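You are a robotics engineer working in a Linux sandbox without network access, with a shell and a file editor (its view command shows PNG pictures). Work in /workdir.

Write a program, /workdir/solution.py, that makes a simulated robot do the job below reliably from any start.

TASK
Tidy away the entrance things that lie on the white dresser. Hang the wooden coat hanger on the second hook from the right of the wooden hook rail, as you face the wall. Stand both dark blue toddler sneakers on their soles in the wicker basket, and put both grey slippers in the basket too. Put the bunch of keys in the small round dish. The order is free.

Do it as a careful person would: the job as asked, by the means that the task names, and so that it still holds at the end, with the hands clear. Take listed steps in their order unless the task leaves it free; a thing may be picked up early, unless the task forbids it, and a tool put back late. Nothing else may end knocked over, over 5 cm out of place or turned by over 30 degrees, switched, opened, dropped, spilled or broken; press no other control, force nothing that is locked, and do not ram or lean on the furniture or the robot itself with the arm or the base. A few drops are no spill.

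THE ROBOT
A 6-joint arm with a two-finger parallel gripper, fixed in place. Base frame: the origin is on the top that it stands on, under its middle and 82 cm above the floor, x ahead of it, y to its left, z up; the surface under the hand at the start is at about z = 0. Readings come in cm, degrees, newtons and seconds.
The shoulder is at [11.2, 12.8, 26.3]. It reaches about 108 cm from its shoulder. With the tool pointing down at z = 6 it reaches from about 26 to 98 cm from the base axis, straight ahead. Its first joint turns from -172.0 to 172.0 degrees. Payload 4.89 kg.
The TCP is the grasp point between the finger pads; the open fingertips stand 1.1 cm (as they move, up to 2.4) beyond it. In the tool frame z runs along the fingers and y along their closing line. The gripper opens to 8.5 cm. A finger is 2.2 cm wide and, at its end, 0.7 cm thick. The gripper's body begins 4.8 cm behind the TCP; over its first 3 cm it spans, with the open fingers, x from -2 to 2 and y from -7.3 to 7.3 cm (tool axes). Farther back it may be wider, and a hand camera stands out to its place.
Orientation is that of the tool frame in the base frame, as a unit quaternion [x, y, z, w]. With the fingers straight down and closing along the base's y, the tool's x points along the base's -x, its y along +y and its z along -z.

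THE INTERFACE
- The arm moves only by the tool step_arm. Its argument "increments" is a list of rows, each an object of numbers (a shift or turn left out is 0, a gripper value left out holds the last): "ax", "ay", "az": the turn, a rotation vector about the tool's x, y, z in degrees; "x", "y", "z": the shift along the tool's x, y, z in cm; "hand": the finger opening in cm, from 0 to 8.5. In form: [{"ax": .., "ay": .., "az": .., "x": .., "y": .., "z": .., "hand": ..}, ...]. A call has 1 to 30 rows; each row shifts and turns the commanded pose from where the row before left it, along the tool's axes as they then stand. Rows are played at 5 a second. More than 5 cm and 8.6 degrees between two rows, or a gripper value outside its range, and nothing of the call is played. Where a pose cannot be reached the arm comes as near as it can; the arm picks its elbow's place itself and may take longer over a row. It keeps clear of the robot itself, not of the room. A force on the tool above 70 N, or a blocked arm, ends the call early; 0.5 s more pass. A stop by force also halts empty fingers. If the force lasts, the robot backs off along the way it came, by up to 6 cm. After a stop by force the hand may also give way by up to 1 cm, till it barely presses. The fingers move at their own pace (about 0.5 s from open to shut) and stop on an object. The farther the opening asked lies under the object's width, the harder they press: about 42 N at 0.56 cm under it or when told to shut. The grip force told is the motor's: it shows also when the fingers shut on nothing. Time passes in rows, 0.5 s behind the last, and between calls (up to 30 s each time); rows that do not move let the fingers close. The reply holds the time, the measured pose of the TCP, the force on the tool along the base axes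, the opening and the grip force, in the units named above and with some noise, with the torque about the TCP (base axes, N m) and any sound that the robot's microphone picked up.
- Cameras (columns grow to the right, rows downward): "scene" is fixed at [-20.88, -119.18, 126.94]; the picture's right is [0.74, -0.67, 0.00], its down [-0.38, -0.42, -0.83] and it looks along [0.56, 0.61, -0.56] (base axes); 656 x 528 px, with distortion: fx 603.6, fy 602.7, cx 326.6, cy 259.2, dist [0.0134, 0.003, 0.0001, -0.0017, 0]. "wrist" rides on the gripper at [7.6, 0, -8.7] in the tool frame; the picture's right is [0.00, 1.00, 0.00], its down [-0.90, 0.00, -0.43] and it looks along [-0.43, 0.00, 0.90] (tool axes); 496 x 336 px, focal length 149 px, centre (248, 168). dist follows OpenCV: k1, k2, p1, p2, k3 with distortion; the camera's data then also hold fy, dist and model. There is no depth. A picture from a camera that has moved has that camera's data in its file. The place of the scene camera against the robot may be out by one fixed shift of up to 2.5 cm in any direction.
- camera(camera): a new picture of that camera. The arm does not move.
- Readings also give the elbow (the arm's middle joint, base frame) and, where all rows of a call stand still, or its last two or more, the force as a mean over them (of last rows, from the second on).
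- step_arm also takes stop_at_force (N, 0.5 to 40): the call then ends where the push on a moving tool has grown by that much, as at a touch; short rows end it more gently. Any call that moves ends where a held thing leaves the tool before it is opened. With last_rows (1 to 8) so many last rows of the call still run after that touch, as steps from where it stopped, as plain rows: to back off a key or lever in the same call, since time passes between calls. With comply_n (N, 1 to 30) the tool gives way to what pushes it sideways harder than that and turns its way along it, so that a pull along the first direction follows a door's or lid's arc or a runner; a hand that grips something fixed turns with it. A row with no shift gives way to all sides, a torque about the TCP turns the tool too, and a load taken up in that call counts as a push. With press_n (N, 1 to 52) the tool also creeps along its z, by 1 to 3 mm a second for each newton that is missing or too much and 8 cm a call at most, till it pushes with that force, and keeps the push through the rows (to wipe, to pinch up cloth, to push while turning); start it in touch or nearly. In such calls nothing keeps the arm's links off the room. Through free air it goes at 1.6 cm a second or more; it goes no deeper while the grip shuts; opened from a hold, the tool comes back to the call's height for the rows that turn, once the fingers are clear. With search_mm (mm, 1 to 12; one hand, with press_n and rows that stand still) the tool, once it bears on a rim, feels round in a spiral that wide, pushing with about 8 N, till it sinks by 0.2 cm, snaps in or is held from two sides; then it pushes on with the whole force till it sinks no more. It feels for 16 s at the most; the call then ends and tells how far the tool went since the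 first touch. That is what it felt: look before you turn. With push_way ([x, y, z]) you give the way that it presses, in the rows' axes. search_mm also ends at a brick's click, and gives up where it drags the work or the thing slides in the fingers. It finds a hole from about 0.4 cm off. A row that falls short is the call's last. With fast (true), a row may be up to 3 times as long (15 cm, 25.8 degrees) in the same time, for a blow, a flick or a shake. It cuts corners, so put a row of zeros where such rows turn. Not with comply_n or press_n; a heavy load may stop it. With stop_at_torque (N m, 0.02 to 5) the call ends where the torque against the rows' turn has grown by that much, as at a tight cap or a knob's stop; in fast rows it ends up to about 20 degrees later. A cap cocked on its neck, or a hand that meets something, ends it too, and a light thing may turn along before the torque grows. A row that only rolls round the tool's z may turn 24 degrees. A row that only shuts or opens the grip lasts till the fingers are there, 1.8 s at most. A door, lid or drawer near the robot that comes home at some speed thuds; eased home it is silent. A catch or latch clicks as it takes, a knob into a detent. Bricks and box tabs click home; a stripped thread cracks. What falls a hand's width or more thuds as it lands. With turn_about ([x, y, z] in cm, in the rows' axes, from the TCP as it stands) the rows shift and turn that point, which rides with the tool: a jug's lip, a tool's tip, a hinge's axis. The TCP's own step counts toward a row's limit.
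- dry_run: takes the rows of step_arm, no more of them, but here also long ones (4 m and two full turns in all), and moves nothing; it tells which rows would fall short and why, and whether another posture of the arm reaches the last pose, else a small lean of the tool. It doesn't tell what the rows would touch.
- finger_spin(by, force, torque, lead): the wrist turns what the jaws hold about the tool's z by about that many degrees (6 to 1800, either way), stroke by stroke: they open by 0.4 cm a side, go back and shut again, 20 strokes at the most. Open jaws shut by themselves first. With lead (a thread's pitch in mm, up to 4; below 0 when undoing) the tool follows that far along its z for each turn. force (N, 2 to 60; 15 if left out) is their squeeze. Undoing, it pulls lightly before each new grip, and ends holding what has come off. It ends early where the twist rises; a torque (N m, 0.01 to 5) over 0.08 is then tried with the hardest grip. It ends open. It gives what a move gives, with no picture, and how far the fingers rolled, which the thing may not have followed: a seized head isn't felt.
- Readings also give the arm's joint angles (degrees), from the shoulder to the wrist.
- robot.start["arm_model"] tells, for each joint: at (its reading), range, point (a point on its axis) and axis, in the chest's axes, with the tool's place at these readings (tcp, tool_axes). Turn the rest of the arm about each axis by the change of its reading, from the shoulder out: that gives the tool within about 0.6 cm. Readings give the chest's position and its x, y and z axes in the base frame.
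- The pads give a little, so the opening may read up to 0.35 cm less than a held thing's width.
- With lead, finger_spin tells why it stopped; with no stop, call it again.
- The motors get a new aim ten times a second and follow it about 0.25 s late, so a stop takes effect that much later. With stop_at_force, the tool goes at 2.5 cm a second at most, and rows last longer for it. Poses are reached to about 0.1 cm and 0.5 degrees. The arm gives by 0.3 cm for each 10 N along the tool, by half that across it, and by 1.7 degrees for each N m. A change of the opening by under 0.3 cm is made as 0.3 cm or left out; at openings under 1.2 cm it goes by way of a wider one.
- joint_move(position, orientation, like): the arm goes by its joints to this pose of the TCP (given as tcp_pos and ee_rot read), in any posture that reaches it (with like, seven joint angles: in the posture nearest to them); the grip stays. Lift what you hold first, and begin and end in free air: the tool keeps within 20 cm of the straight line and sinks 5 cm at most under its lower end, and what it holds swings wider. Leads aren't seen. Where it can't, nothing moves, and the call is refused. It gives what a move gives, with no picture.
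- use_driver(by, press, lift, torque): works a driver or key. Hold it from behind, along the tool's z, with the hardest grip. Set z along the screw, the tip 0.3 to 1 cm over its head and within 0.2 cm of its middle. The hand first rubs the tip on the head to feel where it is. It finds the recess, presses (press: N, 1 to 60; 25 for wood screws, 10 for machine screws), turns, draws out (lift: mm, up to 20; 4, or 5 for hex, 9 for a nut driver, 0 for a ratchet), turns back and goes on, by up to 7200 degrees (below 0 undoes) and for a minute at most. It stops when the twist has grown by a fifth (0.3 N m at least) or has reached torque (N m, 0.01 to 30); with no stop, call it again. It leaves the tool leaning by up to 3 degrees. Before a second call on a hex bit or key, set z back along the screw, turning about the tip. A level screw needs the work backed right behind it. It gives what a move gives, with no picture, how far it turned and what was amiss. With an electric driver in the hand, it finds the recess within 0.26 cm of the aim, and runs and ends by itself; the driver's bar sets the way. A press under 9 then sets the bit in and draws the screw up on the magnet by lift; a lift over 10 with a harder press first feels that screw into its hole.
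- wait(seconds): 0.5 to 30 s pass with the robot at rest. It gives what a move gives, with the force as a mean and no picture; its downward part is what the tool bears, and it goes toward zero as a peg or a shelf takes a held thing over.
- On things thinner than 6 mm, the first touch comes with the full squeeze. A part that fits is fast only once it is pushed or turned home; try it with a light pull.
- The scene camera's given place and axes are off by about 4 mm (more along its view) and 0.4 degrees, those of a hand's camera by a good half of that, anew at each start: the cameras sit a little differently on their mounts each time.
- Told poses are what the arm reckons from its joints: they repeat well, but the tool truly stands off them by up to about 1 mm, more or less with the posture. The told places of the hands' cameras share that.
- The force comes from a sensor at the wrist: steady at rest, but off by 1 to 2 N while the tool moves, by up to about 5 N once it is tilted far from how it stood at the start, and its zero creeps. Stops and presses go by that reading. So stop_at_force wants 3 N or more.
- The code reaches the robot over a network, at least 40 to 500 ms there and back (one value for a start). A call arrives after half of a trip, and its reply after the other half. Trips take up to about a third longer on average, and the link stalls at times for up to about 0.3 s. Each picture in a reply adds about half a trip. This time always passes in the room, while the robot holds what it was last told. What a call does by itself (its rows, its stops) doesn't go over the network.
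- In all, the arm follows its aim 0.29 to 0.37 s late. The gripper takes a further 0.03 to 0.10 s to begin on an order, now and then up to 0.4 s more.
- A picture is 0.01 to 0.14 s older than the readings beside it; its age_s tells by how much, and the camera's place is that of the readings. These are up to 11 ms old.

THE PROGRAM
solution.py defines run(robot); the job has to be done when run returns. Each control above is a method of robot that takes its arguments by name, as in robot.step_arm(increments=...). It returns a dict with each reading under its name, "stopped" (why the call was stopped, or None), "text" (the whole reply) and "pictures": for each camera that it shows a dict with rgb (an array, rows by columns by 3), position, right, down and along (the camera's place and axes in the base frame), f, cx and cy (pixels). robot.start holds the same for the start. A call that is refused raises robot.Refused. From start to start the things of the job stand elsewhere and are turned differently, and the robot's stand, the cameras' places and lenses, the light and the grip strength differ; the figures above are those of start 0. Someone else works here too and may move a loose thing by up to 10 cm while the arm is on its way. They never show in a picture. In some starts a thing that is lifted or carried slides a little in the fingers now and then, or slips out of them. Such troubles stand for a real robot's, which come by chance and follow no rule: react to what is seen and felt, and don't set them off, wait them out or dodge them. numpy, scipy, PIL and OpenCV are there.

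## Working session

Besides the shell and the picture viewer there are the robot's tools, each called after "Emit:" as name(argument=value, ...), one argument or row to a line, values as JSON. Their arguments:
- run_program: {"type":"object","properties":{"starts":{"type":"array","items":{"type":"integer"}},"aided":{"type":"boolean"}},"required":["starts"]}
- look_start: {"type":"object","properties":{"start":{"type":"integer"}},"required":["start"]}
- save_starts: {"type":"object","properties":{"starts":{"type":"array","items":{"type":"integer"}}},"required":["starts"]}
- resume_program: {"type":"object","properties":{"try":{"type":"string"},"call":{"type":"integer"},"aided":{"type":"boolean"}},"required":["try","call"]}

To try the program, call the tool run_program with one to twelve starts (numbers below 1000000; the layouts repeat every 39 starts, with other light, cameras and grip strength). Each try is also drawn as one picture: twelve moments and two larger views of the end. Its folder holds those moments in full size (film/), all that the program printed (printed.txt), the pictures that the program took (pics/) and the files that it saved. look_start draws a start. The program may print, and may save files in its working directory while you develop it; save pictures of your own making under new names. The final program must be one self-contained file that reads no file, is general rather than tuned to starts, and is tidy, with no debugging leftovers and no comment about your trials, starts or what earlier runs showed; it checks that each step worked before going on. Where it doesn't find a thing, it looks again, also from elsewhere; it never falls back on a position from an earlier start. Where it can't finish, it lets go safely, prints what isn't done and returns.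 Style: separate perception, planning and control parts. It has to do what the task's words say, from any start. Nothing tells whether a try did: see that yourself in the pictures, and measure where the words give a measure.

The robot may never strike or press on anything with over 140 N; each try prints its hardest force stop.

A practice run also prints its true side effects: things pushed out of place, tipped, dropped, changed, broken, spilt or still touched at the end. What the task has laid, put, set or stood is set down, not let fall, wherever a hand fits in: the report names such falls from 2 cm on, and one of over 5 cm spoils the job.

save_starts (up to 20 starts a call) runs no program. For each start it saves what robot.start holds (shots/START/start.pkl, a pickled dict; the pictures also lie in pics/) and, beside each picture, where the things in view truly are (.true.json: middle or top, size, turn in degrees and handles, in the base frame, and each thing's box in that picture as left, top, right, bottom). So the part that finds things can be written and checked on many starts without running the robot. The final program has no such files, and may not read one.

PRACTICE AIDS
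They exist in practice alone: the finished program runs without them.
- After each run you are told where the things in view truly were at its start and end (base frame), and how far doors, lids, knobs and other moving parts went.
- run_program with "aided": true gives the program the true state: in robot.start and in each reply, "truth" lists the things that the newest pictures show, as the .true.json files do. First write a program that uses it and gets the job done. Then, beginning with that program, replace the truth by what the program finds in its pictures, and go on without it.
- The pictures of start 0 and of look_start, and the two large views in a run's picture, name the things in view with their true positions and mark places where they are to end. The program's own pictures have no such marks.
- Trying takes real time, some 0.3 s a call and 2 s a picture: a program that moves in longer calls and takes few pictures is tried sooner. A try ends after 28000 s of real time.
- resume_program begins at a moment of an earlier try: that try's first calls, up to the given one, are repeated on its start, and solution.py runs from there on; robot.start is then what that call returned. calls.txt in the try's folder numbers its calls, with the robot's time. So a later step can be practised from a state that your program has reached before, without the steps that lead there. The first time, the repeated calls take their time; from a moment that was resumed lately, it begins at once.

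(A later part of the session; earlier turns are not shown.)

```bash
cd /workdir/dev && cat src/60_job.py
```

```text
# =============================================================================
# The job
# =============================================================================

ATTEMPTS = 6                                 # for each thing


@dataclass(eq=False)
class Thing:
    """One of the things of the job, and what is known of it."""
    kinds: tuple
    sighting: Sighting = None
    done: bool = False
    disturbed: bool = False                  # it may have fallen, and lie in any way
    attempts: int = 0

    @property
    def name(self):
        return self.kinds[0].name

    @property
    def pose(self):
        return self.sighting.pose


@dataclass
class Load:
    """What the hand holds: its pose in the tool frame, and where the tool took it."""
    thing: Thing
    hold: Pose
    grasp: Grasp
    free_opening: float

    @property
    def kind(self):
        return self.thing.sighting.kind

    @property
    def balls(self):
        return placed(self.kind.balls, self.hold)


class Tidier:
    """Looks, plans and acts, step by step, and checks each step."""

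    def __init__(self, robot):
        self.arm = Arm(robot)
        self.wall = None
        self.clutter = np.zeros((0, 4))
        self.mirages = []                    # sightings that a closer look has refuted
        self.load = None
        self.basket, self.dish = Thing((BASKET,)), Thing((DISH,))
        self.hanger, self.keys = Thing((HANGER,)), Thing((KEYS, KEYS_OVERTURNED))
        self.sneakers = [Thing((SNEAKER,)) for _ in range(2)]
        self.slippers = [Thing((SLIPPER,)) for _ in range(2)]
        self.shoes = self.slippers + self.sneakers
        self.loose = [self.hanger, *self.sneakers, *self.slippers, self.dish, self.keys]

    # ---- What is known of the room --------------------------------------------

    @property
    def hook(self):
        return self.wall @ Pose((HOOK_PLACES[-2], 0, 0))

    @property
    def dresser(self):
        return Box(self.wall, (-45, -80, 0), (80, -2, 0))

    def others(self, thing):
        """The sightings of everything loose but the thing and the load."""
        return [other.sighting for other in self.loose if other is not thing and other.sighting
                and (self.load is None or other is not self.load.thing)]

    def obstacles(self, *without):
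        things = [thing.sighting.balls for thing in self.loose if thing.sighting and thing not in without]
        return Obstacles(wall_boxes(self.wall) + basket_walls(self.basket.pose),
                         [np.vstack([self.clutter, *things])])

    def open_room(self):
        return travel_obstacles(self.wall, self.basket.pose) if self.wall else Obstacles()

    def in_basket(self, sighting):
        middle = self.basket.pose.local(sighting.balls[:, :3].mean(0))
        return bool((np.abs(middle[:2]) < BASKET_INSIDE).all() and middle[2] < BASKET_HEIGHT - 2)

    # ---- Moving -----------------------------------------------------------------

    def check_load(self):
        if self.load and not self.arm.holds():
            thing, self.load = self.load.thing, None
            below = replace(thing.sighting, pose=Pose((*self.arm.pose.p[:2], 0), thing.pose.R))
            thing.sighting, thing.disturbed = below, True
            raise Trouble(f"the {thing.name} slipped out of the fingers")

    def travel(self, goal, opening=None):
        """Go to a pose by a route through free air."""
        arm = self.arm
        for _ in range(3):
            target = joints_for(goal, slack=3)
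            route = None if target is None else plan_route(
                arm.joints, target, self.open_room(), max(arm.opening, opening or 0),
                self.load and self.load.balls)
            if route is None:
                raise Trouble("no clear route")
            arrived = arm.along(route, goal, opening=opening)
            self.check_load()
            if arrived:
                return
        raise Trouble("the arm did not arrive")

    def move(self, goal, **how):
        """Go to a pose in a straight line.  True on arrival."""
        arrived = self.arm.straight(goal, **how)
        self.check_load()
        return arrived

    def withdraw(self, *poses):
        """Leave through the poses; a stop as the fingers let go of something does not end that."""
        for pose in poses:
            any(self.move(pose) for _ in range(2))

    # ---- Looking ----------------------------------------------------------------

    def view(self, picture=None, past_load=False):
        arm = self.arm
        balls = robot_balls(arm.joints, arm.pose, arm.opening)
        if past_load:
            balls = np.vstack([balls, placed(self.load.balls, arm.pose)])
        return View(picture or arm.picture(), balls)

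    def look(self, target, toward, distance, wide=None):
        """A view of a target from about that direction and distance."""
        for further in (0, 6, 14):
            pose = plan_look(np.asarray(target, float), toward, distance + further, self.open_room(),
                             self.arm.joints, FULL_OPENING, wide=wide)
            try:
                if pose is not None:
                    self.travel(pose, FULL_OPENING)
                    break
            except Trouble:
                continue
        return self.view()

    def find_basket_and_rail(self):
        """Get the bearings: the basket from above, and from it the rail on the wall."""
        home, views = self.arm.joints, [self.view(self.arm.robot.start["pictures"]["wrist"])]
        for swing in (0, 50, -50, 100, -100):
            for roll in (-70, 70):
                turned = np.clip(home + (swing, 0, 0, 0, 0, roll), *JOINT_RANGE.T)
                self.travel(tool_at(turned))
                views.append(self.view())
            found = [s for s in search(BASKET, views, around(SHOULDER, 110)) if s.convincing]
            if found:
                break
        else:
            raise Trouble("the basket was not found")
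        self.basket.sighting = basket = found[0]
        if basket.pose.local(SHOULDER)[1] > 0:
            basket.pose = basket.pose @ Pose(R=rot_z(180))
        self.wall = basket.pose @ RAIL_FROM_BASKET
        for along in (0, -25, 25):
            views = [self.look(self.wall.world((along, -2, 65)), self.wall.R @ (0, 1, -0.25), 38,
                               self.wall.R[:, 0])]
            rail = find_rail(views, self.wall @ Pose((along, 0, 0)))
            if rail.convincing:
                break
        else:
            raise Trouble("the hook rail was not found")
        self.wall = rail.pose
        aslant = -0.5 * np.sign(self.hook.local(SHOULDER)[0])
        views.append(self.look(self.hook.world((0, -4, 65)), self.wall.R @ (aslant, 1, -0.1), 26,
                               self.wall.R[:, 0]))
        self.wall = refine(RAIL, views, rail.pose, level_freedom(rail.pose, 0.6, 0.6)).pose

    def survey(self, shift=0.0):
        """Look all over the dresser, and place every thing that is not known yet."""
        spots = (-10, -58), (18, -60), (46, -58), (46, -28), (18, -28), (-10, -30)
        views = [self.look(self.wall.world((x + shift, y, 0)), -UP, 42, self.wall.R[:, 0])
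                 for x, y in spots]
        self.follow_basket(views)
        for thing in self.loose:
            if thing.sighting is None:
                thing.sighting = self.best_sighting(thing, views, self.dresser)
        known = [thing.sighting.balls for thing in [self.basket, *self.loose] if thing.sighting]
        self.clutter = find_clutter(views, self.dresser, known)

    def best_sighting(self, thing, views, area, guess=None):
        """The most convincing sighting of a thing in an area, or None."""
        found = [] if guess is None else [
            refine(guess.kind, views, guess.pose, level_freedom(guess.pose, 0.6, 3))]
        for kind in thing.kinds if thing.disturbed else thing.kinds[:1]:
            rests = kind.rests if thing.disturbed else kind.rests[:1]
            found += search(kind, views, area, rests, count=6 if guess else 12)
        taken = self.others(thing) + [s for s in self.mirages if s.kind in thing.kinds and not guess]
        return next(iter(distinct([s for s in found if s.convincing], taken)), None)

    def follow_basket(self, views):
        """Keep up with the basket, and with what is in it, if it has been moved."""
        before = self.basket.sighting
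        found = [refine(BASKET, views, before.pose, level_freedom(before.pose, 0.7, 1.5))]
        if not found[0].convincing:
            found = search(BASKET, views, around(before.pose.p, 14), count=4)
        if not found or not found[0].convincing:
            return False
        now = found[0]
        if abs(wrap(now.pose.yaw - before.pose.yaw)) > 90:
            now.pose = now.pose @ Pose(R=rot_z(180))
        if apart(now.pose.p, before.pose.p) > 2:
            for shoe in self.shoes:
                if shoe.done:
                    shoe.sighting.pose = now.pose @ before.pose.inverse() @ shoe.pose
        self.basket.sighting = now
        return True

    def follow(self, thing, views, reach=16):
        """Find a thing near where it was.  True if it is there."""
        found = self.best_sighting(thing, views, around(thing.pose.p, reach), thing.sighting)
        thing.sighting = found or thing.sighting
        return found is not None

    def find(self, thing):
        """Look for a lost thing: where it was, from the side, and then everywhere."""
        if thing.sighting:
            views = []
            for toward in (-UP, self.wall.R @ (0.4, 0.2, -1), self.wall.R @ (-0.4, 0.2, -1)):
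                views.append(self.look((*thing.pose.p[:2], 0), toward, 32))
                if self.follow(thing, views, reach=26):
                    return
            if not thing.disturbed:
                self.mirages.append(thing.sighting)
        thing.sighting = None
        for shift in (-8, 8):
            self.survey(shift)
            if thing.sighting:
                return
            thing.disturbed = True
        raise Trouble(f"the {thing.name} was not found")

    def see_load(self, view):
        """Measure how the load sits in the fingers."""
        load, tool = self.load, self.arm.pose
        seen = refine_held(load.kind, view, tool, load.hold)
        if seen.score > 0.8 * load.kind.convincing:
            load.hold = tool.inverse() @ seen.pose

    # ---- Picking up and letting go ------------------------------------------------

    def reach_for(self, thing, plan):
        """Bring the fingers to a thing, following it if it is moved.  Gives the grasp."""
        for _ in range(5):
            if thing.sighting is None:
                self.find(thing)
            planned_at, grasp = thing.pose, plan(thing)
            if grasp is None:
                raise Trouble(f"no way to take the {thing.name}")
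            self.travel(grasp.hover, grasp.opening)
            if not self.follow(thing, [self.view()]):
                self.find(thing)
                continue
            if np.greater(planned_at.gap(thing.pose), (1.0, 8)).any():
                continue
            self.move(grasp.carried(thing.pose @ planned_at.inverse()).near)
            if self.still_there(thing):
                return grasp.carried(thing.pose @ planned_at.inverse())
            self.move(grasp.hover)
            if not self.follow(thing, [self.view()]):
                self.find(thing)
        raise Trouble(f"the {thing.name} did not stay in place")

    def still_there(self, thing):
        """A quick look from close by, which also corrects the thing's place."""
        before = thing.sighting
        now = refine(before.kind, [self.view()], before.pose, level_freedom(before.pose, 0.4, 3))
        shift, turn = before.pose.gap(now.pose)
        there = now.score > 0.8 * before.kind.convincing and shift < 1.2 and turn < 10
        if there:
            thing.sighting = now
        return there

    def pick(self, thing, plan, shut_to):
        """Take a thing between the fingers and lift it."""
        grasp = self.reach_for(thing, plan)
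        self.move(grasp.tool, step=1.0, touch=5)
        if self.arm.pose.gap(grasp.tool)[0] > 0.7 or not self.still_there(thing):
            self.withdraw(grasp.near, grasp.hover)
            raise Trouble(f"the fingers did not get round the {thing.name}")
        self.arm.fingers(shut_to)
        self.lift(thing, grasp, max(self.arm.opening + 1.1, 5.4))

    def lift(self, thing, grasp, free_opening):
        tool = self.arm.pose
        if not self.arm.holds():
            self.arm.fingers(grasp.opening)
            self.withdraw(grasp.near, grasp.hover)
            raise Trouble(f"the fingers missed the {thing.name}")
        hold = tool.inverse() @ thing.pose
        hold.p[1] = 0 if thing in self.shoes and thing.pose.tilt < 20 else hold.p[1]
        self.load = Load(thing, hold, grasp, min(free_opening, FULL_OPENING))
        height = BASKET_HEIGHT + 2.5 if thing is not self.keys else CLUTTER_HEIGHT + 3
        rise = tool.moved((height - thing.sighting.floor) * UP)
        clear = self.obstacles(thing).clearance_along(way_in(rise, tool), self.arm.opening) > -0.3
        self.withdraw(*([rise] if clear else [tool.moved(UP), grasp.near.moved(UP), grasp.hover]))

    def set_down(self, drop, below=0.8):
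        """Lower the load till it touches, let go and draw the hand back."""
        load = self.load
        self.move(drop.hover.toward(drop.tool, 0.6), touch=7)
        if not self.arm.stopped:
            self.move(drop.tool.moved(-below * UP), step=0.6, touch=6)
        if self.arm.pose.p[2] > drop.tool.p[2] + 1.8:
            self.withdraw(drop.hover)
            raise Trouble(f"something is in the way of the {load.thing.name}")
        self.let_go()
        self.withdraw(drop.hover)

    def let_go(self):
        load, self.load = self.load, None
        load.thing.sighting = replace(load.thing.sighting, pose=self.arm.pose @ load.hold)
        any(self.arm.fingers(load.free_opening) for _ in range(2))

    def put_back(self):
        """Lay the load down where it was taken."""
        grasp, thing = self.load.grasp, self.load.thing
        self.travel(grasp.hover.moved(2 * UP))
        self.move(grasp.near, touch=7)
        if not self.arm.stopped:
            self.move(grasp.tool, step=0.6, touch=6)
        self.let_go()
        thing.disturbed = True
        self.withdraw(grasp.near, grasp.hover)

    # ---- The steps ----------------------------------------------------------------

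    def stow_shoe(self, shoe):
        self.pick(shoe, lambda thing: plan_shoe_grasp(thing.sighting, self.obstacles(thing)), 1.0)
        self.see_load(self.view())

        def plan():
            load = self.load
            return plan_shoe_drop(load.kind, load.hold, load.free_opening,
                                  self.basket.pose.moved(BASKET_FLOOR * UP), basket_spots(load.kind),
                                  self.obstacles(shoe), 16 if load.kind is SNEAKER else 180)

        drop = plan()
        for _ in range(3):
            if drop is None:
                return self.set_aside()
            self.travel(drop.hover)
            picture = self.arm.picture()
            self.follow_basket([self.view(picture, past_load=True)])
            self.see_load(self.view(picture))
            drop = plan()
            if drop and np.less(drop.hover.gap(self.arm.pose), (2.5, 15)).all():
                break
        else:
            return self.set_aside()
        self.move(drop.hover)
        self.set_down(drop)
        self.check_shoe(shoe, [self.view()])
        if not shoe.done:
            raise Trouble(f"the {shoe.name} is not as it should be in the basket")

    def set_aside(self):
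        """Stand the held shoe on a free part of the dresser, to take it anew."""
        load, obstacles = self.load, self.obstacles(self.load.thing)
        spots = [(abs(x) + abs(y), x, y) for x in (0, -5, 5) for y in (0, -5, 5)]
        drop = plan_shoe_drop(load.kind, load.hold, load.free_opening,
                              plan_free_spot(self.wall, obstacles), spots, obstacles, 180, leans=64)
        if drop is None:
            raise Trouble(f"no place for the {load.thing.name}")
        self.travel(drop.hover)
        self.set_down(drop)
        load.thing.disturbed = True
        self.find(load.thing)

    def check_shoe(self, shoe, views):
        seen = refine(shoe.sighting.kind, views, shoe.pose, settling_freedom(shoe.pose))
        if seen.convincing:
            shoe.sighting = seen
        shoe.done = (seen.convincing and self.in_basket(seen)
                     and (seen.kind is SLIPPER or seen.pose.tilt < 25))
        shoe.disturbed |= not shoe.done

    def hang_hanger(self, hanger):
        at_wall = Obstacles(wall_boxes(self.wall, with_fittings=False))
        self.pick(hanger, lambda thing: plan_hanger_grasp(thing.sighting, self.obstacles(thing),
                                                          self.hook, at_wall), 2.0)
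        self.see_load(self.view())
        for stage in (0, 1):
            self.travel(plan_threading(self.hook, self.load.hold)[stage])
            self.see_load(self.view())
        path = plan_threading(self.hook, self.load.hold)[1:]
        if at_wall.clearance_along(path, self.load.free_opening) < 0.5:
            raise Trouble("the hanger sits too crookedly in the fingers")
        self.move(path[0])
        self.move(path[1], step=1.0)
        self.view()
        for index, pose in enumerate(path[2:], 2):
            if not self.move(pose, step=0.4, touch=4):
                break
        self.view()
        if self.arm.pose.gap(path[-1])[0] > 1.6:
            self.withdraw(*path[index - 1::-1])
            raise Trouble("the hanger's loop met the hook too early")
        self.load.free_opening = 6.5
        self.let_go()
        self.withdraw(self.arm.pose.back(4), self.arm.pose.back(12))
        self.check_hanger()
        if not hanger.done:
            raise Trouble("the hanger is not on its hook")

    def check_hanger(self):
        view = self.look(self.hook.world((0, -4, 58)), self.wall.R @ (0, 1, -0.15), 30, self.wall.R[:, 0])
        seen = find_hanging([view], self.hook)
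        self.hanger.done = seen is not None
        if seen is None:
            self.hanger.sighting, self.hanger.disturbed = None, True
        else:
            self.hanger.sighting = seen

    def put_keys_in_dish(self, keys):
        self.find(self.dish)

        def plan(thing):
            obstacles = self.obstacles(thing)
            grasp = plan_keys_pinch(thing.sighting, obstacles)
            return grasp or plan_keys_slide(thing.sighting, obstacles, self.wall)

        for _ in range(4):
            grasp = self.reach_for(keys, plan)
            self.move(grasp.tool.moved(1.5 * UP), step=1.0, touch=5)
            if not self.still_there(keys):
                self.withdraw(grasp.hover)
            elif grasp.slide is None:
                break
            else:
                self.slide_keys(grasp)
        else:
            raise Trouble("the keys could not be brought into reach")
        self.arm.pinch_flat(grasp)
        self.lift(keys, grasp, self.arm.opening + 0.9)

        drop = None
        for _ in range(3):
            planned_at = self.dish.pose
            drop = plan_keys_drop(self.dish.pose, self.load.hold, self.load.free_opening,
                                  self.obstacles(keys, self.dish))
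            if drop is None:
                raise Trouble("no way to the dish")
            self.travel(drop.hover)
            if not self.follow(self.dish, [self.view(past_load=True)]):
                raise Trouble("the dish is gone")
            shift = self.dish.pose.p - planned_at.p
            if np.linalg.norm(shift) < 1.0:
                break
        self.set_down(Drop(drop.tool.moved(shift), drop.hover.moved(shift)), below=0)
        self.check_keys()
        if not keys.done:
            raise Trouble("the keys are not in the dish")

    def slide_keys(self, grasp):
        self.move(grasp.tool.moved(-0.8 * UP), step=0.5, touch=4)
        pressed = self.arm.pose.moved(-0.25 * UP)
        self.move(pressed)
        self.move(pressed.moved(grasp.slide), step=1.0)
        self.withdraw(self.arm.pose.moved(2 * UP), grasp.hover.moved(grasp.slide))
        self.keys.sighting.pose = self.keys.pose.moved(grasp.slide)
        if not self.follow(self.keys, [self.view()], reach=np.linalg.norm(grasp.slide) + 6):
            self.find(self.keys)

    def check_keys(self):
        views = [self.look(self.dish.pose.p, -UP, 20)]
        self.follow(self.dish, views)
        found = [s for kind in self.keys.kinds
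                 for s in search(kind, views, around(self.dish.pose.p, 4, DISH_FLOOR + 0.2), count=4)
                 if s.convincing and apart(s.pose.p, self.dish.pose.p) < DISH_FLOOR_RADIUS]
        self.keys.done = bool(found)
        self.keys.disturbed |= not found

    def attempt(self, thing, step):
        """Work on one thing till it is done or its attempts are used up."""
        while not thing.done and thing.attempts < ATTEMPTS:
            thing.attempts += 1
            try:
                if thing.attempts > 1:
                    self.find(thing)
                step(thing)
            except Trouble as trouble:
                print(f"Trouble: {trouble}.")
                self.recover()

    def recover(self):
        """Get the hand empty and into free air."""
        try:
            if self.load:
                self.put_back()
        except Trouble as trouble:
            print(f"Trouble: {trouble}.")
        self.arm.rest(1.0)

    def tidy(self):
        self.find_basket_and_rail()
        self.survey()
        for shoe in self.shoes:
            self.attempt(shoe, self.stow_shoe)
        self.attempt(self.hanger, self.hang_hanger)
        self.attempt(self.keys, self.put_keys_in_dish)
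        views = [self.look(self.basket.pose.p, -UP, 32, self.basket.pose.R[:, 0])]
        for shoe in self.shoes:
            if shoe.done:
                self.check_shoe(shoe, views)


def run(robot):
    tidier = Tidier(robot)
    try:
        tidier.tidy()
    except Trouble as trouble:
        print(f"Trouble: {trouble}.")
    left = [thing.name for thing in tidier.loose if not thing.done and thing is not tidier.dish]
    print("Not done: " + ", ".join(left) + "." if left else "Everything is tidied away.")
```

```bash
cd /workdir/dev && cat shim.py hooks.py build.sh common.py sheet.py
```

```text
# ---------------- practice only ----------------
import pickle as _pickle, sys as _sys
_SHOTS=[]; _TRUTH={}; _TAG=['']; _LOG=open('log.txt','w'); _N=[0]
def _log(*a): print('[%d]'%_N[0],*a,file=_LOG); _LOG.flush()
def _where(k=2):
    fr=_sys._getframe(k); names=[]
    while fr is not None and len(names)<9:
        if fr.f_code.co_name[0] not in '_<' and fr.f_code.co_name not in('picture','view','run'): names.append(fr.f_code.co_name)
        fr=fr.f_back
    return '<'.join(names[:4])
class _Spy:
    def __init__(s,r): s.r=r; s.start=r.start; s.Refused=r.Refused; s.last=r.start; s._keep(r.start,'start')
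    def _keep(s,r,tag):
        if 'tcp_pos' in r: s.last=r
        for x in r.get('truth') or []: _TRUTH[x['name']]=x
        for cam,c in r['pictures'].items():
            l=s.last; c=dict(c); c['rgb']=cv2.imencode('.png',c['rgb'])[1]
            c.update(cam=cam,tag=tag,truth=r.get('truth'),tcp=l['tcp_pos'],quat=l['ee_rot'],width=l['gripper_width'],call=_N[0]); _SHOTS.append(c)
    def __getattr__(s,name):
        f=getattr(s.r,name)
        def g(**k):
            _N[0]+=1; r=f(**k); w=_where()
            s._keep(r,'%d %s'%(_N[0],_TAG[0] or w))
            if r.get('stopped'): _log('STOP',r['stopped'][:90],w,np.round(r['tcp_pos'],1),np.round(r['contact_force'],1))
            for l in r['text'].split('\n'):
                if 'sound' in l or 'heard' in l or 'short' in l: _log(l[:150],w)
            return r
        return g
_run=run
def run(robot):
    try: _run(_Spy(robot))
    finally: _pickle.dump(_SHOTS,open('shots.pkl','wb'))
import time as _time
_NAMES={'sneaker':['left toddler sneaker','right toddler sneaker'],'slipper':['left kids slipper','right kids slipper'],'keys':['bunch of keys'],'dish':['key dish'],'hanger':['wooden hanger'],'basket':['basket'],'rail':['fourth hook rail hook']}
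def _err(s):
    if s is None: return 'None'
    out='%s %.2f seen %.1f at %s yaw %.0f tilt %.0f'%(s.kind.name,s.score,s.seen,s.pose.p.round(1),s.pose.yaw,s.pose.tilt)
    T=[_TRUTH[n] for n in _NAMES[s.kind.name] if n in _TRUTH]
    if T:
        mid={'sneaker':(0,0,3.6),'slipper':(0,0,2.2),'keys':(0,0,.35),'hanger':(0,0,.7),'rail':(13.93,-5.5,66.8)}.get(s.kind.name,(0,0,.8)); m=s.pose.world(mid)
        x=min(T,key=lambda x:np.linalg.norm(np.array(x.get('centre',x.get('top')))-m)); e=m-x.get('centre',x.get('top'))
        out+=' | err %s %.0f ttilt %s'%(e.round(1),wrap(s.pose.yaw-x['yaw']) if s.kind.name!='dish' else 0,x.get('tilt'))
    return out
def _hook(name,fmt):
    f=globals()[name]
    def g(*a,**k):
        t=_time.process_time(); r=f(*a,**k); w=_where(); m=fmt(r,w,*a)
        if m: _log(name,m,'(%.1fs)'%(_time.process_time()-t),w)
        return r
    globals()[name]=g
def _tool(p):
    q=joints_for(p); return '%s q %s'%(p.p.round(1),None if q is None else q.round().astype(int))
_hook('refine',lambda r,w,*a: None if w.startswith(('search','find_rail')) else _err(r))
_hook('search',lambda r,w,*a: '; '.join([_err(s) for s in r[:1]]+['%.2f@%.0f,%.0f'%(s.score,*s.pose.p[:2]) for s in r[1:4]]))
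_hook('find_rail',lambda r,w,*a:_err(r))
_hook('find_clutter',lambda r,w,*a:(np.save('clutter%d.npy'%_N[0],r),len(r))[1])
for _n in ('plan_shoe_grasp','plan_shoe_drop','plan_hanger_grasp','plan_keys_pinch','plan_keys_slide','plan_keys_drop'):
    _hook(_n,lambda r,w,*a: None if 'room' in w else 'None' if r is None else _tool(r.tool)+' tilt %.0f open %s slide %s'%(180-r.tool.tilt,getattr(r,'opening',''),getattr(r,'slide','')))
_hook('plan_route',lambda r,w,*a:'None %s %s'%(a[0].round(),a[1].round()) if r is None else None)
_print=print
def print(*a,**k):
    _print(*a,**k)
    if 'file' not in k: _log('PRINT',*a)
#!/bin/sh
cd /workdir/dev
if [ "$1" = final ]; then cat src/*.py > ../solution.py
elif [ "$1" = debug ]; then cat src/*.py shim.py hooks.py > ../solution.py
else cat $(ls src/*.py | grep -v 60_) $1 shim.py > ../solution.py; fi
cat $(ls src/*.py) > sol.py
python3 -c "import ast;ast.parse(open('/workdir/solution.py').read())"
import pickle, json, numpy as np, cv2
def load(s):
    d=pickle.load(open(f'/workdir/shots/{s}/start.pkl','rb'))
    t=json.load(open(f'/workdir/shots/{s}/pics/000_scene.true.json'))['things']
    return d,{x['name']:x for x in t}
def save(name,rgb):
    cv2.imwrite(f'/workdir/out/{name}.png',np.ascontiguousarray(rgb[...,::-1]) if rgb.ndim==3 else rgb)
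def grid(ims,n):
    h=max(i.shape[0] for i in ims); w=max(i.shape[1] for i in ims)
    rows=(len(ims)+n-1)//n
    G=np.zeros((rows*h,n*w,3),np.uint8)
    for k,i in enumerate(ims):
        if i.ndim==2: i=np.dstack([i]*3)
        G[k//n*h:k//n*h+i.shape[0],k%n*w:k%n*w+i.shape[1]]=i
    return G
def label(im,t):
    im=np.ascontiguousarray(im).copy()
    cv2.putText(im,str(t),(4,18),cv2.FONT_HERSHEY_SIMPLEX,0.6,(255,255,0),2); return im
def proj(c,P):
    P=np.asarray(P,float)-c['position']; z=P@c['along']; x=P@c['right']/z; y=P@c['down']/z
    if 'dist' in c:
        k1,k2,p1,p2,k3=c['dist']; r=x*x+y*y; g=1+k1*r+k2*r*r+k3*r**3
        x,y=x*g+2*p1*x*y+p2*(r+2*x*x),y*g+p1*(r+2*y*y)+2*p2*x*y
    return np.stack([c['cx']+c['f']*x,c['cy']+c.get('fy',c['f'])*y],-1),z
def ray(c,u,v):
    d=np.array(c['along'])+np.array(c['right'])*(u-c['cx'])/c['f']+np.array(c['down'])*(v-c['cy'])/c['f']; return d/np.linalg.norm(d)
def tri(obs):
    A=np.zeros((3,3)); b=np.zeros(3)
    for c,u,v in obs:
        d=ray(c,u,v); M=np.eye(3)-np.outer(d,d); A+=M; b+=M@c['position']
    p=np.linalg.solve(A,b); return p,[round(float(np.linalg.norm(np.cross(p-c['position'],ray(c,u,v)))),2) for c,u,v in obs]
def ortho(c,o,a,b,ar,br,res,ticks=None):
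    A,B=np.meshgrid(np.arange(ar[0],ar[1],res),np.arange(br[1],br[0],-res))
    uv,z=proj(c,o+A[...,None]*a+B[...,None]*b); uv[z<=0]=-99
    im=cv2.remap(c['rgb'],(uv[...,0]-.5).astype(np.float32),(uv[...,1]-.5).astype(np.float32),cv2.INTER_CUBIC)
    if ticks:
        ov=im.copy()
        for t in np.arange(np.ceil(ar[0]/ticks)*ticks,ar[1],ticks):
            x=int(round((t-ar[0])/res)); cv2.line(ov,(x,0),(x,im.shape[0]),(0,255,255),1); cv2.putText(im,'%g'%t,(x+2,12),0,.4,(255,255,0),1)
        for t in np.arange(np.ceil(br[0]/ticks)*ticks,br[1],ticks):
            y=int(round((br[1]-t)/res)); cv2.line(ov,(0,y),(im.shape[1],y),(0,255,255),1); cv2.putText(im,'%g'%t,(2,y-2),0,.4,(255,255,0),1)
        im=cv2.addWeighted(im,.8,ov,.2,0)
    return im
import glob
def pics(run,cam='wrist'):
    out=[]
    for f in sorted(glob.glob(f'/workdir/runs/{run}/pics/*_{cam}.json')):
        c={k:(np.array(v) if isinstance(v,list) else v) for k,v in json.load(open(f)).items()}
        c['rgb']=cv2.imread(f[:-5]+'.png')[...,::-1].copy(); c['file']=f; out.append(c)
    return out
gam=lambda im,g=.6:(255*(im/255.)**g).astype(np.uint8)
def shots(run):
    S=pickle.load(open(f'/workdir/runs/{run}/shots.pkl','rb'))
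    for c in S:
        if c['rgb'].ndim!=3: c['rgb']=cv2.imdecode(c['rgb'],1)
        c['T']={x['name']:x for x in c['truth'] or []}
    import sol
    cam=lambda c: sol.Pose(c['position'],np.c_[c['right'],c['down'],c['along']])
    W=[c for c in S if c['cam']=='wrist']; rel=cam(W[0]).inverse()@tool(W[0])
    for c in W:
        if c['tcp'] is None:
            t=cam(c)@rel; c['tcp']=t.p; c['quat']=sol.Rotation.from_matrix(t.R).as_quat(); g=c['tag']
            c['width']=(7.2 if ('kids' in g or 'todd' in g) and g.split()[1] in('hover','low','down') else 4.2 if g.split()[1] in('shut','lift','over','set','done') else 8.5)
    return S
RUNS=['007_start0','007_start1','007_start3','008_start2','008_start7','008_start17','008_start19','008_start26','008_start34']
def tp(T,n):
    import sol
    x=T[n]; p=x.get('centre',x.get('top'))
    if n=='fourth hook rail hook': return sol.Pose.flat(p[0],p[1],x['yaw'])@sol.Pose((-13.93,5.5,0))
    return sol.Pose.flat(p[0],p[1],x['yaw'],x['foot_top_z'][0] if 'foot_top_z' in x else 0)
def tool(c):
    import sol
    return sol.Pose(c['tcp'],sol.Rotation.from_quat(c['quat']).as_matrix())
def view(c):
    import sol
    if 'V' not in c:
        t=tool(c); q=sol.joints_for(t,10)
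        c['V']=sol.View(c,sol.robot_balls(q,t,c['width']))
    return c['V']
def overlay(c,items,k=4,pad=14,box=None,g=.8):
    import sol
    V=view(c); pts=[]
    for kind,pose,col in items:
        for p in sol.probes_of(kind,V,pose):
            if p.outward is not None: pts+=[(uv,col) for uv in V.project(pose.world(p.points[p.weights>0]))]
    a=np.array([p for p,_ in pts])
    if box is None: lo=np.clip(a.min(0)-pad,0,(480,320)).astype(int); hi=np.clip(a.max(0)+pad,lo+10,(496,336)).astype(int)
    else: lo,hi=np.array(box[:2]),np.array(box[2:])
    if k>20: k=k/max(hi-lo)
    im=gam(c['rgb'],g).copy(); im[V.free==0,0]=np.maximum(im[V.free==0,0],70)
    im=cv2.resize(im[lo[1]:hi[1],lo[0]:hi[0]],None,fx=k,fy=k,interpolation=cv2.INTER_CUBIC)
    for p,col in pts: cv2.circle(im,tuple(((p+.5-lo)*k*16).astype(int).tolist()),22,col,-1,cv2.LINE_AA,4)
    return im
import sys
from common import *
S=shots(sys.argv[1])
sel=sys.argv[2] if len(sys.argv)>2 else ':'
S=[c for c in S if c['cam']=='wrist']
if ',' in sel or sel.isdigit(): S=[c for c in S if c['call'] in eval('['+sel+']')]
elif '-' in sel and ':' not in sel: a,b=map(int,sel.split('-')); S=[c for c in S if a<=c['call']<=b]
else: S=eval('S['+sel+']')
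k=float(sys.argv[3]) if len(sys.argv)>3 else 1
ims=[label(cv2.resize(gam(c['rgb'],.8),None,fx=k,fy=k,interpolation=cv2.INTER_AREA),c['tag'][:int(40*k)]) for c in S]
save('a',grid(ims,min(len(ims),int(4.01/k))))
```

```bash
cd /workdir/runs/012_start0 && ls && sed -n '76,255p' log.txt | grep -v "plan_shoe_grasp" | cut -c1-210 | grep -v " search " | head -120
```

```text
calls.txt
clutter106.npy
clutter20.npy
film
film.png
log.txt
pics
printed.txt
shots.pkl
solution.py
[90] refine slipper 0.44 seen 1.0 at [ 83.5 -19.    0. ] yaw 48 tilt 0 | err [-0.3 -0.4 -0.8] 2 ttilt 0 (0.0s) best_sighting<follow<find<reach_for
[92] refine slipper 0.38 seen 1.0 at [ 83.8 -19.1   0. ] yaw 47 tilt 0 | err [-0.  -0.5 -0.8] 1 ttilt 0 (0.0s) best_sighting<follow<find<reach_for
[94] refine slipper 0.34 seen 1.0 at [ 83.7 -18.9   0. ] yaw 45 tilt 0 | err [-0.1 -0.3 -0.8] -1 ttilt 0 (0.1s) best_sighting<follow<find<reach_for
[106] refine basket 0.59 seen 0.8 at [ 75.4 -12.1   0. ] yaw -45 tilt 0 | err [-0.3 -0.1 -0. ] 0 ttilt None (0.1s) follow_basket<survey<find<reach_for
[106] find_clutter 191 (0.0s) survey<find<reach_for<pick
[109] refine slipper 0.30 seen 1.0 at [38.9 26.3  2.5] yaw -38 tilt 96 | err [-29.8  30.   -0.8] -84 ttilt 0 (0.0s) best_sighting<follow<reach_for<pick
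[111] refine slipper 0.35 seen 1.0 at [39.3 26.2  2.5] yaw -35 tilt 96 | err [-29.3  29.8  -0.8] -81 ttilt 0 (0.0s) best_sighting<follow<find<reach_for
[113] refine slipper 0.48 seen 1.0 at [37.8 22.1  2.5] yaw 135 tilt 96 | err [-28.   29.   -0.8] 89 ttilt 0 (0.0s) best_sighting<follow<reach_for<pick
[115] refine slipper 0.49 seen 1.0 at [37.4 22.5  2.5] yaw 135 tilt 96 | err [-28.5  29.5  -0.8] 89 ttilt 0 (0.0s) still_there<reach_for<pick<stow_shoe
[116] STOP stopped in row 10: the force on the tool changed by as much as was asked; the commanded po straight<move<pick<stow_shoe [38.2 24.3  2.7] [-0.1 -0.7  2.9]
[117] refine slipper 0.24 seen 1.0 at [36.7 23.6  2.5] yaw 136 tilt 96 | err [-29.2  30.6  -0.8] 90 ttilt 0 (0.0s) still_there<pick<stow_shoe<attempt
[119] PRINT Trouble: the fingers did not get round the slipper.
[122] refine slipper 0.50 seen 1.0 at [38.4 21.4  2.5] yaw 135 tilt 96 | err [-27.5  28.4  -0.8] 89 ttilt 0 (0.0s) best_sighting<follow<find<attempt
[124] refine slipper 0.46 seen 1.0 at [37.9 22.1  2.5] yaw 134 tilt 96 | err [-28.   29.   -0.8] 88 ttilt 0 (0.0s) best_sighting<follow<reach_for<pick
[126] refine slipper 0.50 seen 1.0 at [34.3 35.8  2.5] yaw -141 tilt 96 | err [-31.7  39.5  -0.8] 173 ttilt 0 (0.0s) best_sighting<follow<reach_for<pick
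[128] refine slipper 0.35 seen 1.0 at [33.8 35.9  2.5] yaw -137 tilt 96 | err [-32.1  39.7  -0.8] 177 ttilt 0 (0.0s) still_there<reach_for<pick<stow_shoe
[130] refine slipper 0.49 seen 1.0 at [34.3 35.8  2.5] yaw -141 tilt 96 | err [-31.7  39.5  -0.8] 173 ttilt 0 (0.0s) best_sighting<follow<reach_for<pick
[132] refine slipper 0.46 seen 1.0 at [34.3 36.   2.5] yaw -142 tilt 96 | err [-31.7  39.7  -0.8] 172 ttilt 0 (0.0s) best_sighting<follow<reach_for<pick
[134] refine slipper 0.34 seen 1.0 at [33.4 36.3  2.5] yaw -133 tilt 96 | err [-32.4  40.2  -0.8] -179 ttilt 0 (0.0s) still_there<reach_for<pick<stow_shoe
[136] refine slipper 0.49 seen 1.0 at [34.3 35.9  2.5] yaw -141 tilt 96 | err [-31.8  39.6  -0.8] 173 ttilt 0 (0.0s) best_sighting<follow<reach_for<pick
[138] refine slipper 0.48 seen 1.0 at [34.3 35.9  2.5] yaw -141 tilt 96 | err [-31.8  39.6  -0.8] 173 ttilt 0 (0.0s) best_sighting<follow<reach_for<pick
[140] refine slipper 0.34 seen 1.0 at [33.6 36.3  2.5] yaw -134 tilt 96 | err [-32.3  40.1  -0.8] 180 ttilt 0 (0.0s) still_there<reach_for<pick<stow_shoe
[142] refine slipper 0.48 seen 1.0 at [34.2 35.9  2.5] yaw -142 tilt 96 | err [-31.9  39.6  -0.8] 172 ttilt 0 (0.0s) best_sighting<follow<reach_for<pick
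[144] refine slipper 0.49 seen 1.0 at [34.2 36.   2.5] yaw -143 tilt 96 | err [-31.9  39.6  -0.8] 171 ttilt 0 (0.0s) best_sighting<follow<reach_for<pick
[146] refine slipper 0.36 seen 1.0 at [33.7 36.1  2.5] yaw -136 tilt 96 | err [-32.2  39.9  -0.8] 178 ttilt 0 (0.0s) still_there<reach_for<pick<stow_shoe
[148] refine slipper 0.49 seen 1.0 at [34.2 35.9  2.5] yaw -142 tilt 96 | err [-31.9  39.6  -0.8] 172 ttilt 0 (0.0s) best_sighting<follow<reach_for<pick
[148] PRINT Trouble: the slipper did not stay in place.
[151] refine slipper 0.51 seen 1.0 at [37.  33.5  2.5] yaw 47 tilt 96 | err [-32.   40.4  -0.8] 1 ttilt 0 (0.0s) best_sighting<follow<find<attempt
[153] refine slipper 0.52 seen 1.0 at [36.2 34.3  2.5] yaw 46 tilt 96 | err [-32.7  41.3  -0.8] 0 ttilt 0 (0.0s) best_sighting<follow<reach_for<pick
[155] refine slipper 0.54 seen 1.0 at [36.1 34.4  2.5] yaw 46 tilt 96 | err [-32.8  41.4  -0.8] 0 ttilt 0 (0.0s) best_sighting<follow<reach_for<pick
[157] refine slipper 0.48 seen 1.0 at [36.7 34.2  2.5] yaw 49 tilt 96 | err [-32.4  41.1  -0.8] 3 ttilt 0 (0.0s) still_there<reach_for<pick<stow_shoe
[159] refine slipper 0.31 seen 1.0 at [37.4 34.2  2.5] yaw 49 tilt 96 | err [-31.7  41.1  -0.8] 3 ttilt 0 (0.0s) still_there<pick<stow_shoe<attempt
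[161] PRINT Trouble: the fingers did not get round the slipper.
[164] refine slipper 0.47 seen 1.0 at [37.1 32.7  2.5] yaw 47 tilt 96 | err [-31.8  39.6  -0.8] 1 ttilt 0 (0.0s) best_sighting<follow<find<attempt
[166] refine slipper 0.50 seen 1.0 at [36.9 33.6  2.5] yaw 46 tilt 96 | err [-32.1  40.5  -0.8] 0 ttilt 0 (0.0s) best_sighting<follow<reach_for<pick
[168] refine slipper 0.52 seen 1.0 at [36.1 34.4  2.5] yaw 47 tilt 96 | err [-32.9  41.3  -0.8] 1 ttilt 0 (0.0s) best_sighting<follow<reach_for<pick
[170] refine slipper 0.47 seen 1.0 at [36.4 33.8  2.5] yaw -136 tilt 96 | err [-32.6  40.7  -0.8] 178 ttilt 0 (0.0s) best_sighting<follow<reach_for<pick
[172] refine slipper 0.41 seen 1.0 at [35.6 33.6  2.5] yaw -138 tilt 96 | err [-33.3  40.6  -0.8] 176 ttilt 0 (0.0s) still_there<reach_for<pick<stow_shoe
[174] refine slipper 0.33 seen 1.0 at [36.2 35.   2.5] yaw -143 tilt 96 | err [-32.5  42.2  -0.8] 171 ttilt 0 (0.0s) still_there<pick<stow_shoe<attempt
[176] PRINT Trouble: the fingers did not get round the slipper.
[179] refine sneaker 0.55 seen 1.0 at [ 34.4 -29.4   0. ] yaw -124 tilt 0 | err [0.1 0.2 0. ] 2 ttilt 0 (0.0s) best_sighting<follow<reach_for<pick
[181] refine sneaker 0.54 seen 1.0 at [ 34.4 -29.4   0. ] yaw -125 tilt 0 | err [ 0.1  0.2 -0. ] 1 ttilt 0 (0.0s) still_there<reach_for<pick<stow_shoe
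[183] refine sneaker 0.56 seen 1.0 at [ 34.5 -29.1   0. ] yaw -125 tilt 0 | err [ 0.2  0.5 -0. ] 1 ttilt 0 (0.0s) still_there<pick<stow_shoe<attempt
[186] refine sneaker 0.55 seen 0.9 at [ 34.4 -29.1  15.3] yaw -128 tilt 1 | err [ 0.3  0.2 -0.4] -2 ttilt 0 (0.1s) refine_held<see_load<stow_shoe<attempt
[186] plan_shoe_drop [ 76.5 -16.3   5.5] q [-24  47  83 130  90 108] tilt 0 open  slide  (0.0s) plan<stow_shoe<attempt<tidy
[188] refine basket 0.50 seen 0.6 at [ 75.6 -11.8   0. ] yaw -45 tilt 0 | err [-0.1  0.2 -0. ] -0 ttilt None (0.0s) follow_basket<stow_shoe<attempt<tidy
[188] refine sneaker 0.51 seen 0.9 at [ 78.5 -15.   16.1] yaw 48 tilt 5 | err [-0.3 -0.7 -0. ] 1 ttilt 1 (0.1s) refine_held<see_load<stow_shoe<attempt
[188] plan_shoe_drop [ 76.5 -15.8   5.5] q [-22  50  77 120  94 113] tilt 7 open  slide  (0.0s) plan<stow_shoe<attempt<tidy
[191] STOP stopped in row 14: the force on the tool changed by as much as was asked; the commanded po straight<move<set_down<stow_shoe [ 76.5 -15.6   5. ] [-0.2  0.   1.1]
[194] refine sneaker 0.43 seen 1.0 at [ 77.9 -14.8   0.5] yaw 41 tilt 7 | err [-0.1 -0.5 -0.4] -2 ttilt 0 (0.0s) check_shoe<stow_shoe<attempt<tidy
[194] PRINT Trouble: the sneaker is not as it should be in the basket.
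[197] refine sneaker 0.46 seen 1.0 at [ 77.9 -14.5   0.5] yaw 40 tilt 3 | err [-0.3 -0.3 -0.3] -3 ttilt 0 (0.0s) best_sighting<follow<find<attempt
[199] refine sneaker 0.55 seen 1.0 at [ 77.9 -14.7   0. ] yaw 43 tilt 0 | err [-0.4 -0.6 -0.8] -0 ttilt 0 (0.0s) best_sighting<follow<reach_for<pick
[201] refine sneaker 0.49 seen 1.0 at [ 78.  -14.5   0. ] yaw 43 tilt 0 | err [-0.3 -0.4 -0.8] 0 ttilt 0 (0.0s) still_there<reach_for<pick<stow_shoe
[203] refine sneaker 0.38 seen 1.0 at [ 78.1 -14.4   0. ] yaw 40 tilt 0 | err [-0.2 -0.3 -0.8] -3 ttilt 0 (0.0s) still_there<pick<stow_shoe<attempt
[206] refine sneaker 0.50 seen 1.0 at [ 77.7 -14.2  14.2] yaw 41 tilt 8 | err [-0.3  0.4 -2.2] -3 ttilt 0 (0.1s) refine_held<see_load<stow_shoe<attempt
[206] plan_shoe_drop [ 76.4 -17.3   6.2] q [-26  46  85 133  84 106] tilt 6 open  slide  (0.0s) plan<stow_shoe<attempt<tidy
[208] refine basket 0.55 seen 0.7 at [ 76.1 -12.3   0. ] yaw -45 tilt 0 | err [ 0.4 -0.3 -0. ] 0 ttilt None (0.0s) follow_basket<stow_shoe<attempt<tidy
[208] refine sneaker 0.50 seen 1.0 at [ 78.1 -15.2  16. ] yaw 47 tilt 1 | err [-0.4  0.2 -2.2] -1 ttilt 6 (0.1s) refine_held<see_load<stow_shoe<attempt
[208] plan_shoe_drop [ 76.5 -17.    6.1] q [-26  46  85 133  84 108] tilt 6 open  slide  (0.0s) plan<stow_shoe<attempt<tidy
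[214] refine sneaker 0.51 seen 1.0 at [ 78.6 -15.5   0.1] yaw 45 tilt 1 | err [-0.1 -0.6 -0.7] -1 ttilt 0 (0.0s) check_shoe<stow_shoe<attempt<tidy
[216] refine sneaker 0.57 seen 1.0 at [ 48.7 -15.3   0. ] yaw 142 tilt 0 | err [ 0.3  0.2 -0. ] 1 ttilt 0 (0.0s) best_sighting<follow<reach_for<pick
[218] refine sneaker 0.56 seen 1.0 at [ 48.8 -15.4   0. ] yaw 142 tilt 0 | err [ 0.4  0.1 -0. ] 1 ttilt 0 (0.0s) still_there<reach_for<pick<stow_shoe
[220] refine sneaker 0.54 seen 1.0 at [ 48.8 -15.5   0. ] yaw 143 tilt 0 | err [ 0.4 -0.  -0. ] 2 ttilt 0 (0.0s) still_there<pick<stow_shoe<attempt
[223] refine sneaker 0.54 seen 0.9 at [ 49.1 -15.3  14.9] yaw 142 tilt 2 | err [ 0.4  0.  -0.7] -0 ttilt 0 (0.1s) refine_held<see_load<stow_shoe<attempt
[223] plan_shoe_drop [ 71.2 -11.1   5.8] q [-22  42  93 131  88 112] tilt 4 open  slide  (0.0s) plan<stow_shoe<attempt<tidy
[225] refine basket 0.49 seen 0.7 at [ 76.  -12.2   0. ] yaw -45 tilt 0 | err [ 0.3 -0.2 -0. ] 0 ttilt None (0.0s) follow_basket<stow_shoe<attempt<tidy
[225] refine sneaker 0.52 seen 0.9 at [72.8 -9.3 16.5] yaw 47 tilt 4 | err [-0.1 -0.4 -0.2] 1 ttilt 4 (0.1s) refine_held<see_load<stow_shoe<attempt
[225] plan_shoe_drop [ 71.1 -11.    5.3] q [-21  41  96 137  90 115] tilt 0 open  slide  (0.0s) plan<stow_shoe<attempt<tidy
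[228] STOP stopped in row 14: the force on the tool changed by as much as was asked; the commanded po straight<move<set_down<stow_shoe [ 71.3 -11.    5. ] [ 0.5 -0.2 -0.1]
[231] refine sneaker 0.52 seen 1.0 at [72.7 -9.9  0.6] yaw 48 tilt 4 | err [-0.1 -0.6 -0.2] 4 ttilt 0 (0.0s) check_shoe<stow_shoe<attempt<tidy
[231] plan_hanger_grasp [ 99.8 -30.4   2.7] q [-27  82  23 124  85 167] tilt 20 open 6.2 slide None (0.0s) reach_for<pick<hang_hanger<attempt
[233] refine hanger 0.63 seen 1.0 at [105.1 -33.5   0. ] yaw -45 tilt 0 | err [-0.1 -0.  -0. ] 0 ttilt 0 (0.0s) best_sighting<follow<reach_for<pick
[235] refine hanger 0.52 seen 1.0 at [105.5 -33.7   0. ] yaw -44 tilt 0 | err [ 0.3 -0.2 -0. ] 1 ttilt 0 (0.0s) still_there<reach_for<pick<hang_hanger
[237] refine hanger 0.40 seen 0.9 at [105.2 -33.6   0. ] yaw -43 tilt 0 | err [-0.  -0.1 -0. ] 2 ttilt 0 (0.0s) still_there<pick<hang_hanger<attempt
[239] STOP stopped in row 5: the held thing left the tool; the commanded pose is now the measured one straight<move<withdraw<lift [ 99.8 -30.8  10. ] [ 0.4 -0.7 -1.6]
[239] PRINT Trouble: the hanger slipped out of the fingers.
[242] refine hanger 0.31 seen 1.0 at [101.6 -30.8   0. ] yaw -32 tilt 0 | err [-3.5  2.7 -0. ] 9 ttilt 0 (0.0s) best_sighting<follow<find<attempt
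[242] plan_hanger_grasp [ 99.3 -30.7   2.7] q [-28  81  25 125  84 163] tilt 20 open 6.2 slide None (0.0s) reach_for<pick<hang_hanger<attempt
[244] refine hanger 0.62 seen 1.0 at [105.2 -33.5   0. ] yaw -41 tilt 0 | err [ 0.1  0.  -0. ] 0 ttilt 0 (0.0s) best_sighting<follow<reach_for<pick
[246] refine hanger 0.50 seen 1.0 at [105.3 -33.5   0. ] yaw -41 tilt 0 | err [ 0.2 -0.  -0. ] 0 ttilt 0 (0.0s) still_there<reach_for<pick<hang_hanger
[248] refine hanger 0.41 seen 0.9 at [105.1 -33.5   0. ] yaw -40 tilt 0 | err [ 0. -0. -0.] 1 ttilt 0 (0.0s) still_there<pick<hang_hanger<attempt
[251] refine hanger 0.49 seen 0.9 at [105.5 -33.4  14.9] yaw -36 tilt 2 | err [ 0.1 -0.  -0.5] 1 ttilt 1 (0.1s) refine_held<see_load<hang_hanger<attempt
[254] refine hanger 0.46 seen 0.9 at [ 80.7 -17.   49.8] yaw -33 tilt 60 | err [ 1.   0.7 -0.4] 12 ttilt 59 (0.1s) refine_held<see_load<hang_hanger<attempt
[256] refine hanger 0.43 seen 0.9 at [ 81.3 -16.3  62.3] yaw -44 tilt 63 | err [ 0.8  0.3 -0.2] 13 ttilt 64 (0.1s) refine_held<see_load<hang_hanger<attempt
[270] refine hanger 0.68 seen 1.0 at [94.3 -3.5 54.7] yaw -38 tilt 83 | err [ 2.3  2.1 -0.5] -2 ttilt 90 (0.1s) find_hanging<check_hanger<hang_hanger<attempt
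[270] refine hanger 0.66 seen 0.9 at [92.7 -5.3 55.1] yaw 144 tilt 95 | err [ 1.6  1.4 -0.2] -180 ttilt 90 (0.1s) find_hanging<check_hanger<hang_hanger<attempt
[272] refine dish 0.56 seen 1.0 at [ 74.9 -74.9   0. ] yaw -54 tilt 0 | err [-0.1  0.6 -0. ] 0 ttilt None (0.0s) best_sighting<follow<find<put_keys_in_dish
[272] plan_keys_pinch None (0.0s) plan<reach_for<put_keys_in_dish<attempt
[272] plan_keys_slide [ 93.2 -46.8   3.3] q [-38  84  17 119  80 151] tilt 20 open 0.0 slide [-10.59152626   5.64088393   0.        ] (0.3s) plan<reach_for<put_keys_in_dish<attempt
[275] refine keys 0.62 seen 0.8 at [ 92.4 -46.1   0. ] yaw 153 tilt 0 | err [-0.1  0.   0. ] 1 ttilt 0 (0.0s) best_sighting<follow<reach_for<put_keys_in_dish
[277] refine keys 0.24 seen 0.3 at [ 90.6 -46.2   0. ] yaw 157 tilt 0 | err [-0.3 -8.8  0. ] 12 ttilt 0 (0.0s) still_there<reach_for<put_keys_in_dish<attempt
[279] refine keys 0.19 seen 1.0 at [ 96.2 -45.9   0. ] yaw 152 tilt 0 | err [ 5.3 -8.5  0. ] 7 ttilt 0 (0.0s) best_sighting<follow<reach_for<put_keys_in_dish
[279] plan_keys_pinch None (0.0s) plan<reach_for<put_keys_in_dish<attempt
[279] plan_keys_slide [ 91.7 -38.4   3.2] q [-34  77  29 114  85 151] tilt 10 open 0.0 slide [-5.48228298  2.43814958  0.        ] (0.5s) plan<reach_for<put_keys_in_dish<attempt
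[281] refine keys 0.67 seen 1.0 at [ 90.8 -37.5   0. ] yaw 145 tilt 0 | err [-0.1 -0.1  0. ] 0 ttilt 0 (0.0s) best_sighting<follow<reach_for<put_keys_in_dish
[283] refine keys 0.64 seen 0.6 at [ 90.8 -37.4   0. ] yaw 144 tilt 0 | err [-0.1  0.   0. ] -1 ttilt 0 (0.0s) still_there<reach_for<put_keys_in_dish<attempt
[285] refine keys 0.61 seen 0.4 at [ 90.8 -37.4   0. ] yaw 143 tilt 0 | err [-0.1  0.   0. ] -2 ttilt 0 (0.0s) still_there<put_keys_in_dish<attempt<tidy
[286] STOP stopped in row 7: the force on the tool changed by as much as was asked; the commanded pos straight<move<slide_keys<put_keys_in_dish [ 91.8 -38.1   3.2] [-0.2  0.   0. ]
[291] refine keys 0.66 seen 1.0 at [ 85.4 -35.    0. ] yaw 145 tilt 0 | err [-0.1 -0.   0. ] 0 ttilt 0 (0.0s) best_sighting<follow<slide_keys<put_keys_in_dish
[291] plan_keys_pinch None (0.0s) plan<reach_for<put_keys_in_dish<attempt
[291] plan_keys_slide [ 86.6 -35.7   3.1] q [-33  68  46 118  88 151] tilt 5 open 0.0 slide [-2.50608581 -3.11761671  0.        ] (0.2s) plan<reach_for<put_keys_in_dish<attempt
[293] refine keys 0.65 seen 1.0 at [ 85.4 -35.1   0. ] yaw 145 tilt 0 | err [-0.1 -0.1  0. ] 0 ttilt 0 (0.0s) best_sighting<follow<reach_for<put_keys_in_dish
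[295] refine keys 0.58 seen 0.7 at [ 85.4 -34.9   0. ] yaw 144 tilt 0 | err [-0.1  0.1  0. ] -1 ttilt 0 (0.0s) still_there<reach_for<put_keys_in_dish<attempt
[297] refine keys 0.61 seen 0.5 at [ 85.4 -35.    0. ] yaw 143 tilt 0 | err [-0.1  0.   0. ] -2 ttilt 0 (0.0s) still_there<put_keys_in_dish<attempt<tidy
[298] STOP stopped in row 6: the force on the tool changed by as much as was asked; the commanded pos straight<move<slide_keys<put_keys_in_dish [ 86.5 -35.8   3.2] [-0.2 -0.6  0.3]
[303] refine keys 0.67 seen 1.0 at [ 82.9 -38.1   0. ] yaw 146 tilt 0 | err [-0.2 -0.1  0. ] 1 ttilt 0 (0.0s) best_sighting<follow<slide_keys<put_keys_in_dish
[303] plan_keys_pinch [ 82.6 -39.2   1.1] q [ -36   68   47  115   90 -122] tilt 0 open 8.5 slide None (0.0s) plan<reach_for<put_keys_in_dish<attempt
[306] refine keys 0.69 seen 1.0 at [ 82.9 -37.8   0. ] yaw 148 tilt 0 | err [-0.2  0.2  0. ] 3 ttilt 0 (0.0s) best_sighting<follow<reach_for<put_keys_in_dish
[308] refine keys 0.66 seen 1.0 at [ 82.9 -37.9   0. ] yaw 146 tilt 0 | err [-0.2  0.1  0. ] 1 ttilt 0 (0.0s) still_there<reach_for<put_keys_in_dish<attempt
[310] refine keys 0.60 seen 1.0 at [ 83.  -37.9   0. ] yaw 146 tilt 0 | err [-0.1  0.1  0. ] 1 ttilt 0 (0.0s) still_there<put_keys_in_dish<attempt<tidy
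[311] STOP stopped in row 7: the force on the tool changed by as much as was asked; the commanded pos straight<pinch_flat<put_keys_in_dish<attempt [ 82.5 -39.    1.1] [ 0.2 -0.2  0.1]
[317] plan_keys_drop [ 74.7 -75.3   4.1] q [-56  85  20 135  86 172] tilt 30 open  slide  (0.1s) put_keys_in_dish<attempt<tidy
[320] refine dish 0.53 seen 0.6 at [ 74.9 -75.3   0. ] yaw -62 tilt 0 | err [-0.1  0.2 -0. ] 0 ttilt None (0.0s) best_sighting<follow<put_keys_in_dish<attempt
[326] refine dish 0.41 seen 1.0 at [ 74.1 -74.8   0. ] yaw -60 tilt 0 | err [-0.2  0.3 -0. ] 0 ttilt None (0.0s) best_sighting<follow<check_keys<put_keys_in_dish
[328] refine slipper 0.51 seen 1.0 at [67.2 -5.3  1.6] yaw 44 tilt 14 | err [ 0.1 -0.4  0.6] -2 ttilt 0 (0.0s) check_shoe<tidy
[328] refine sneaker 0.48 seen 1.0 at [ 79.1 -15.1   0.1] yaw 48 tilt 11 | err [ 0.2  0.4 -0.8] 2 ttilt 0 (0.0s) check_shoe<tidy
[328] refine sneaker 0.52 seen 1.0 at [72.6 -9.6  0.6] yaw 49 tilt 9 | err [ 0.2 -0.3 -0.3] 5 ttilt 0 (0.0s) check_shoe<tidy
[328] PRINT Not done: slipper.
```

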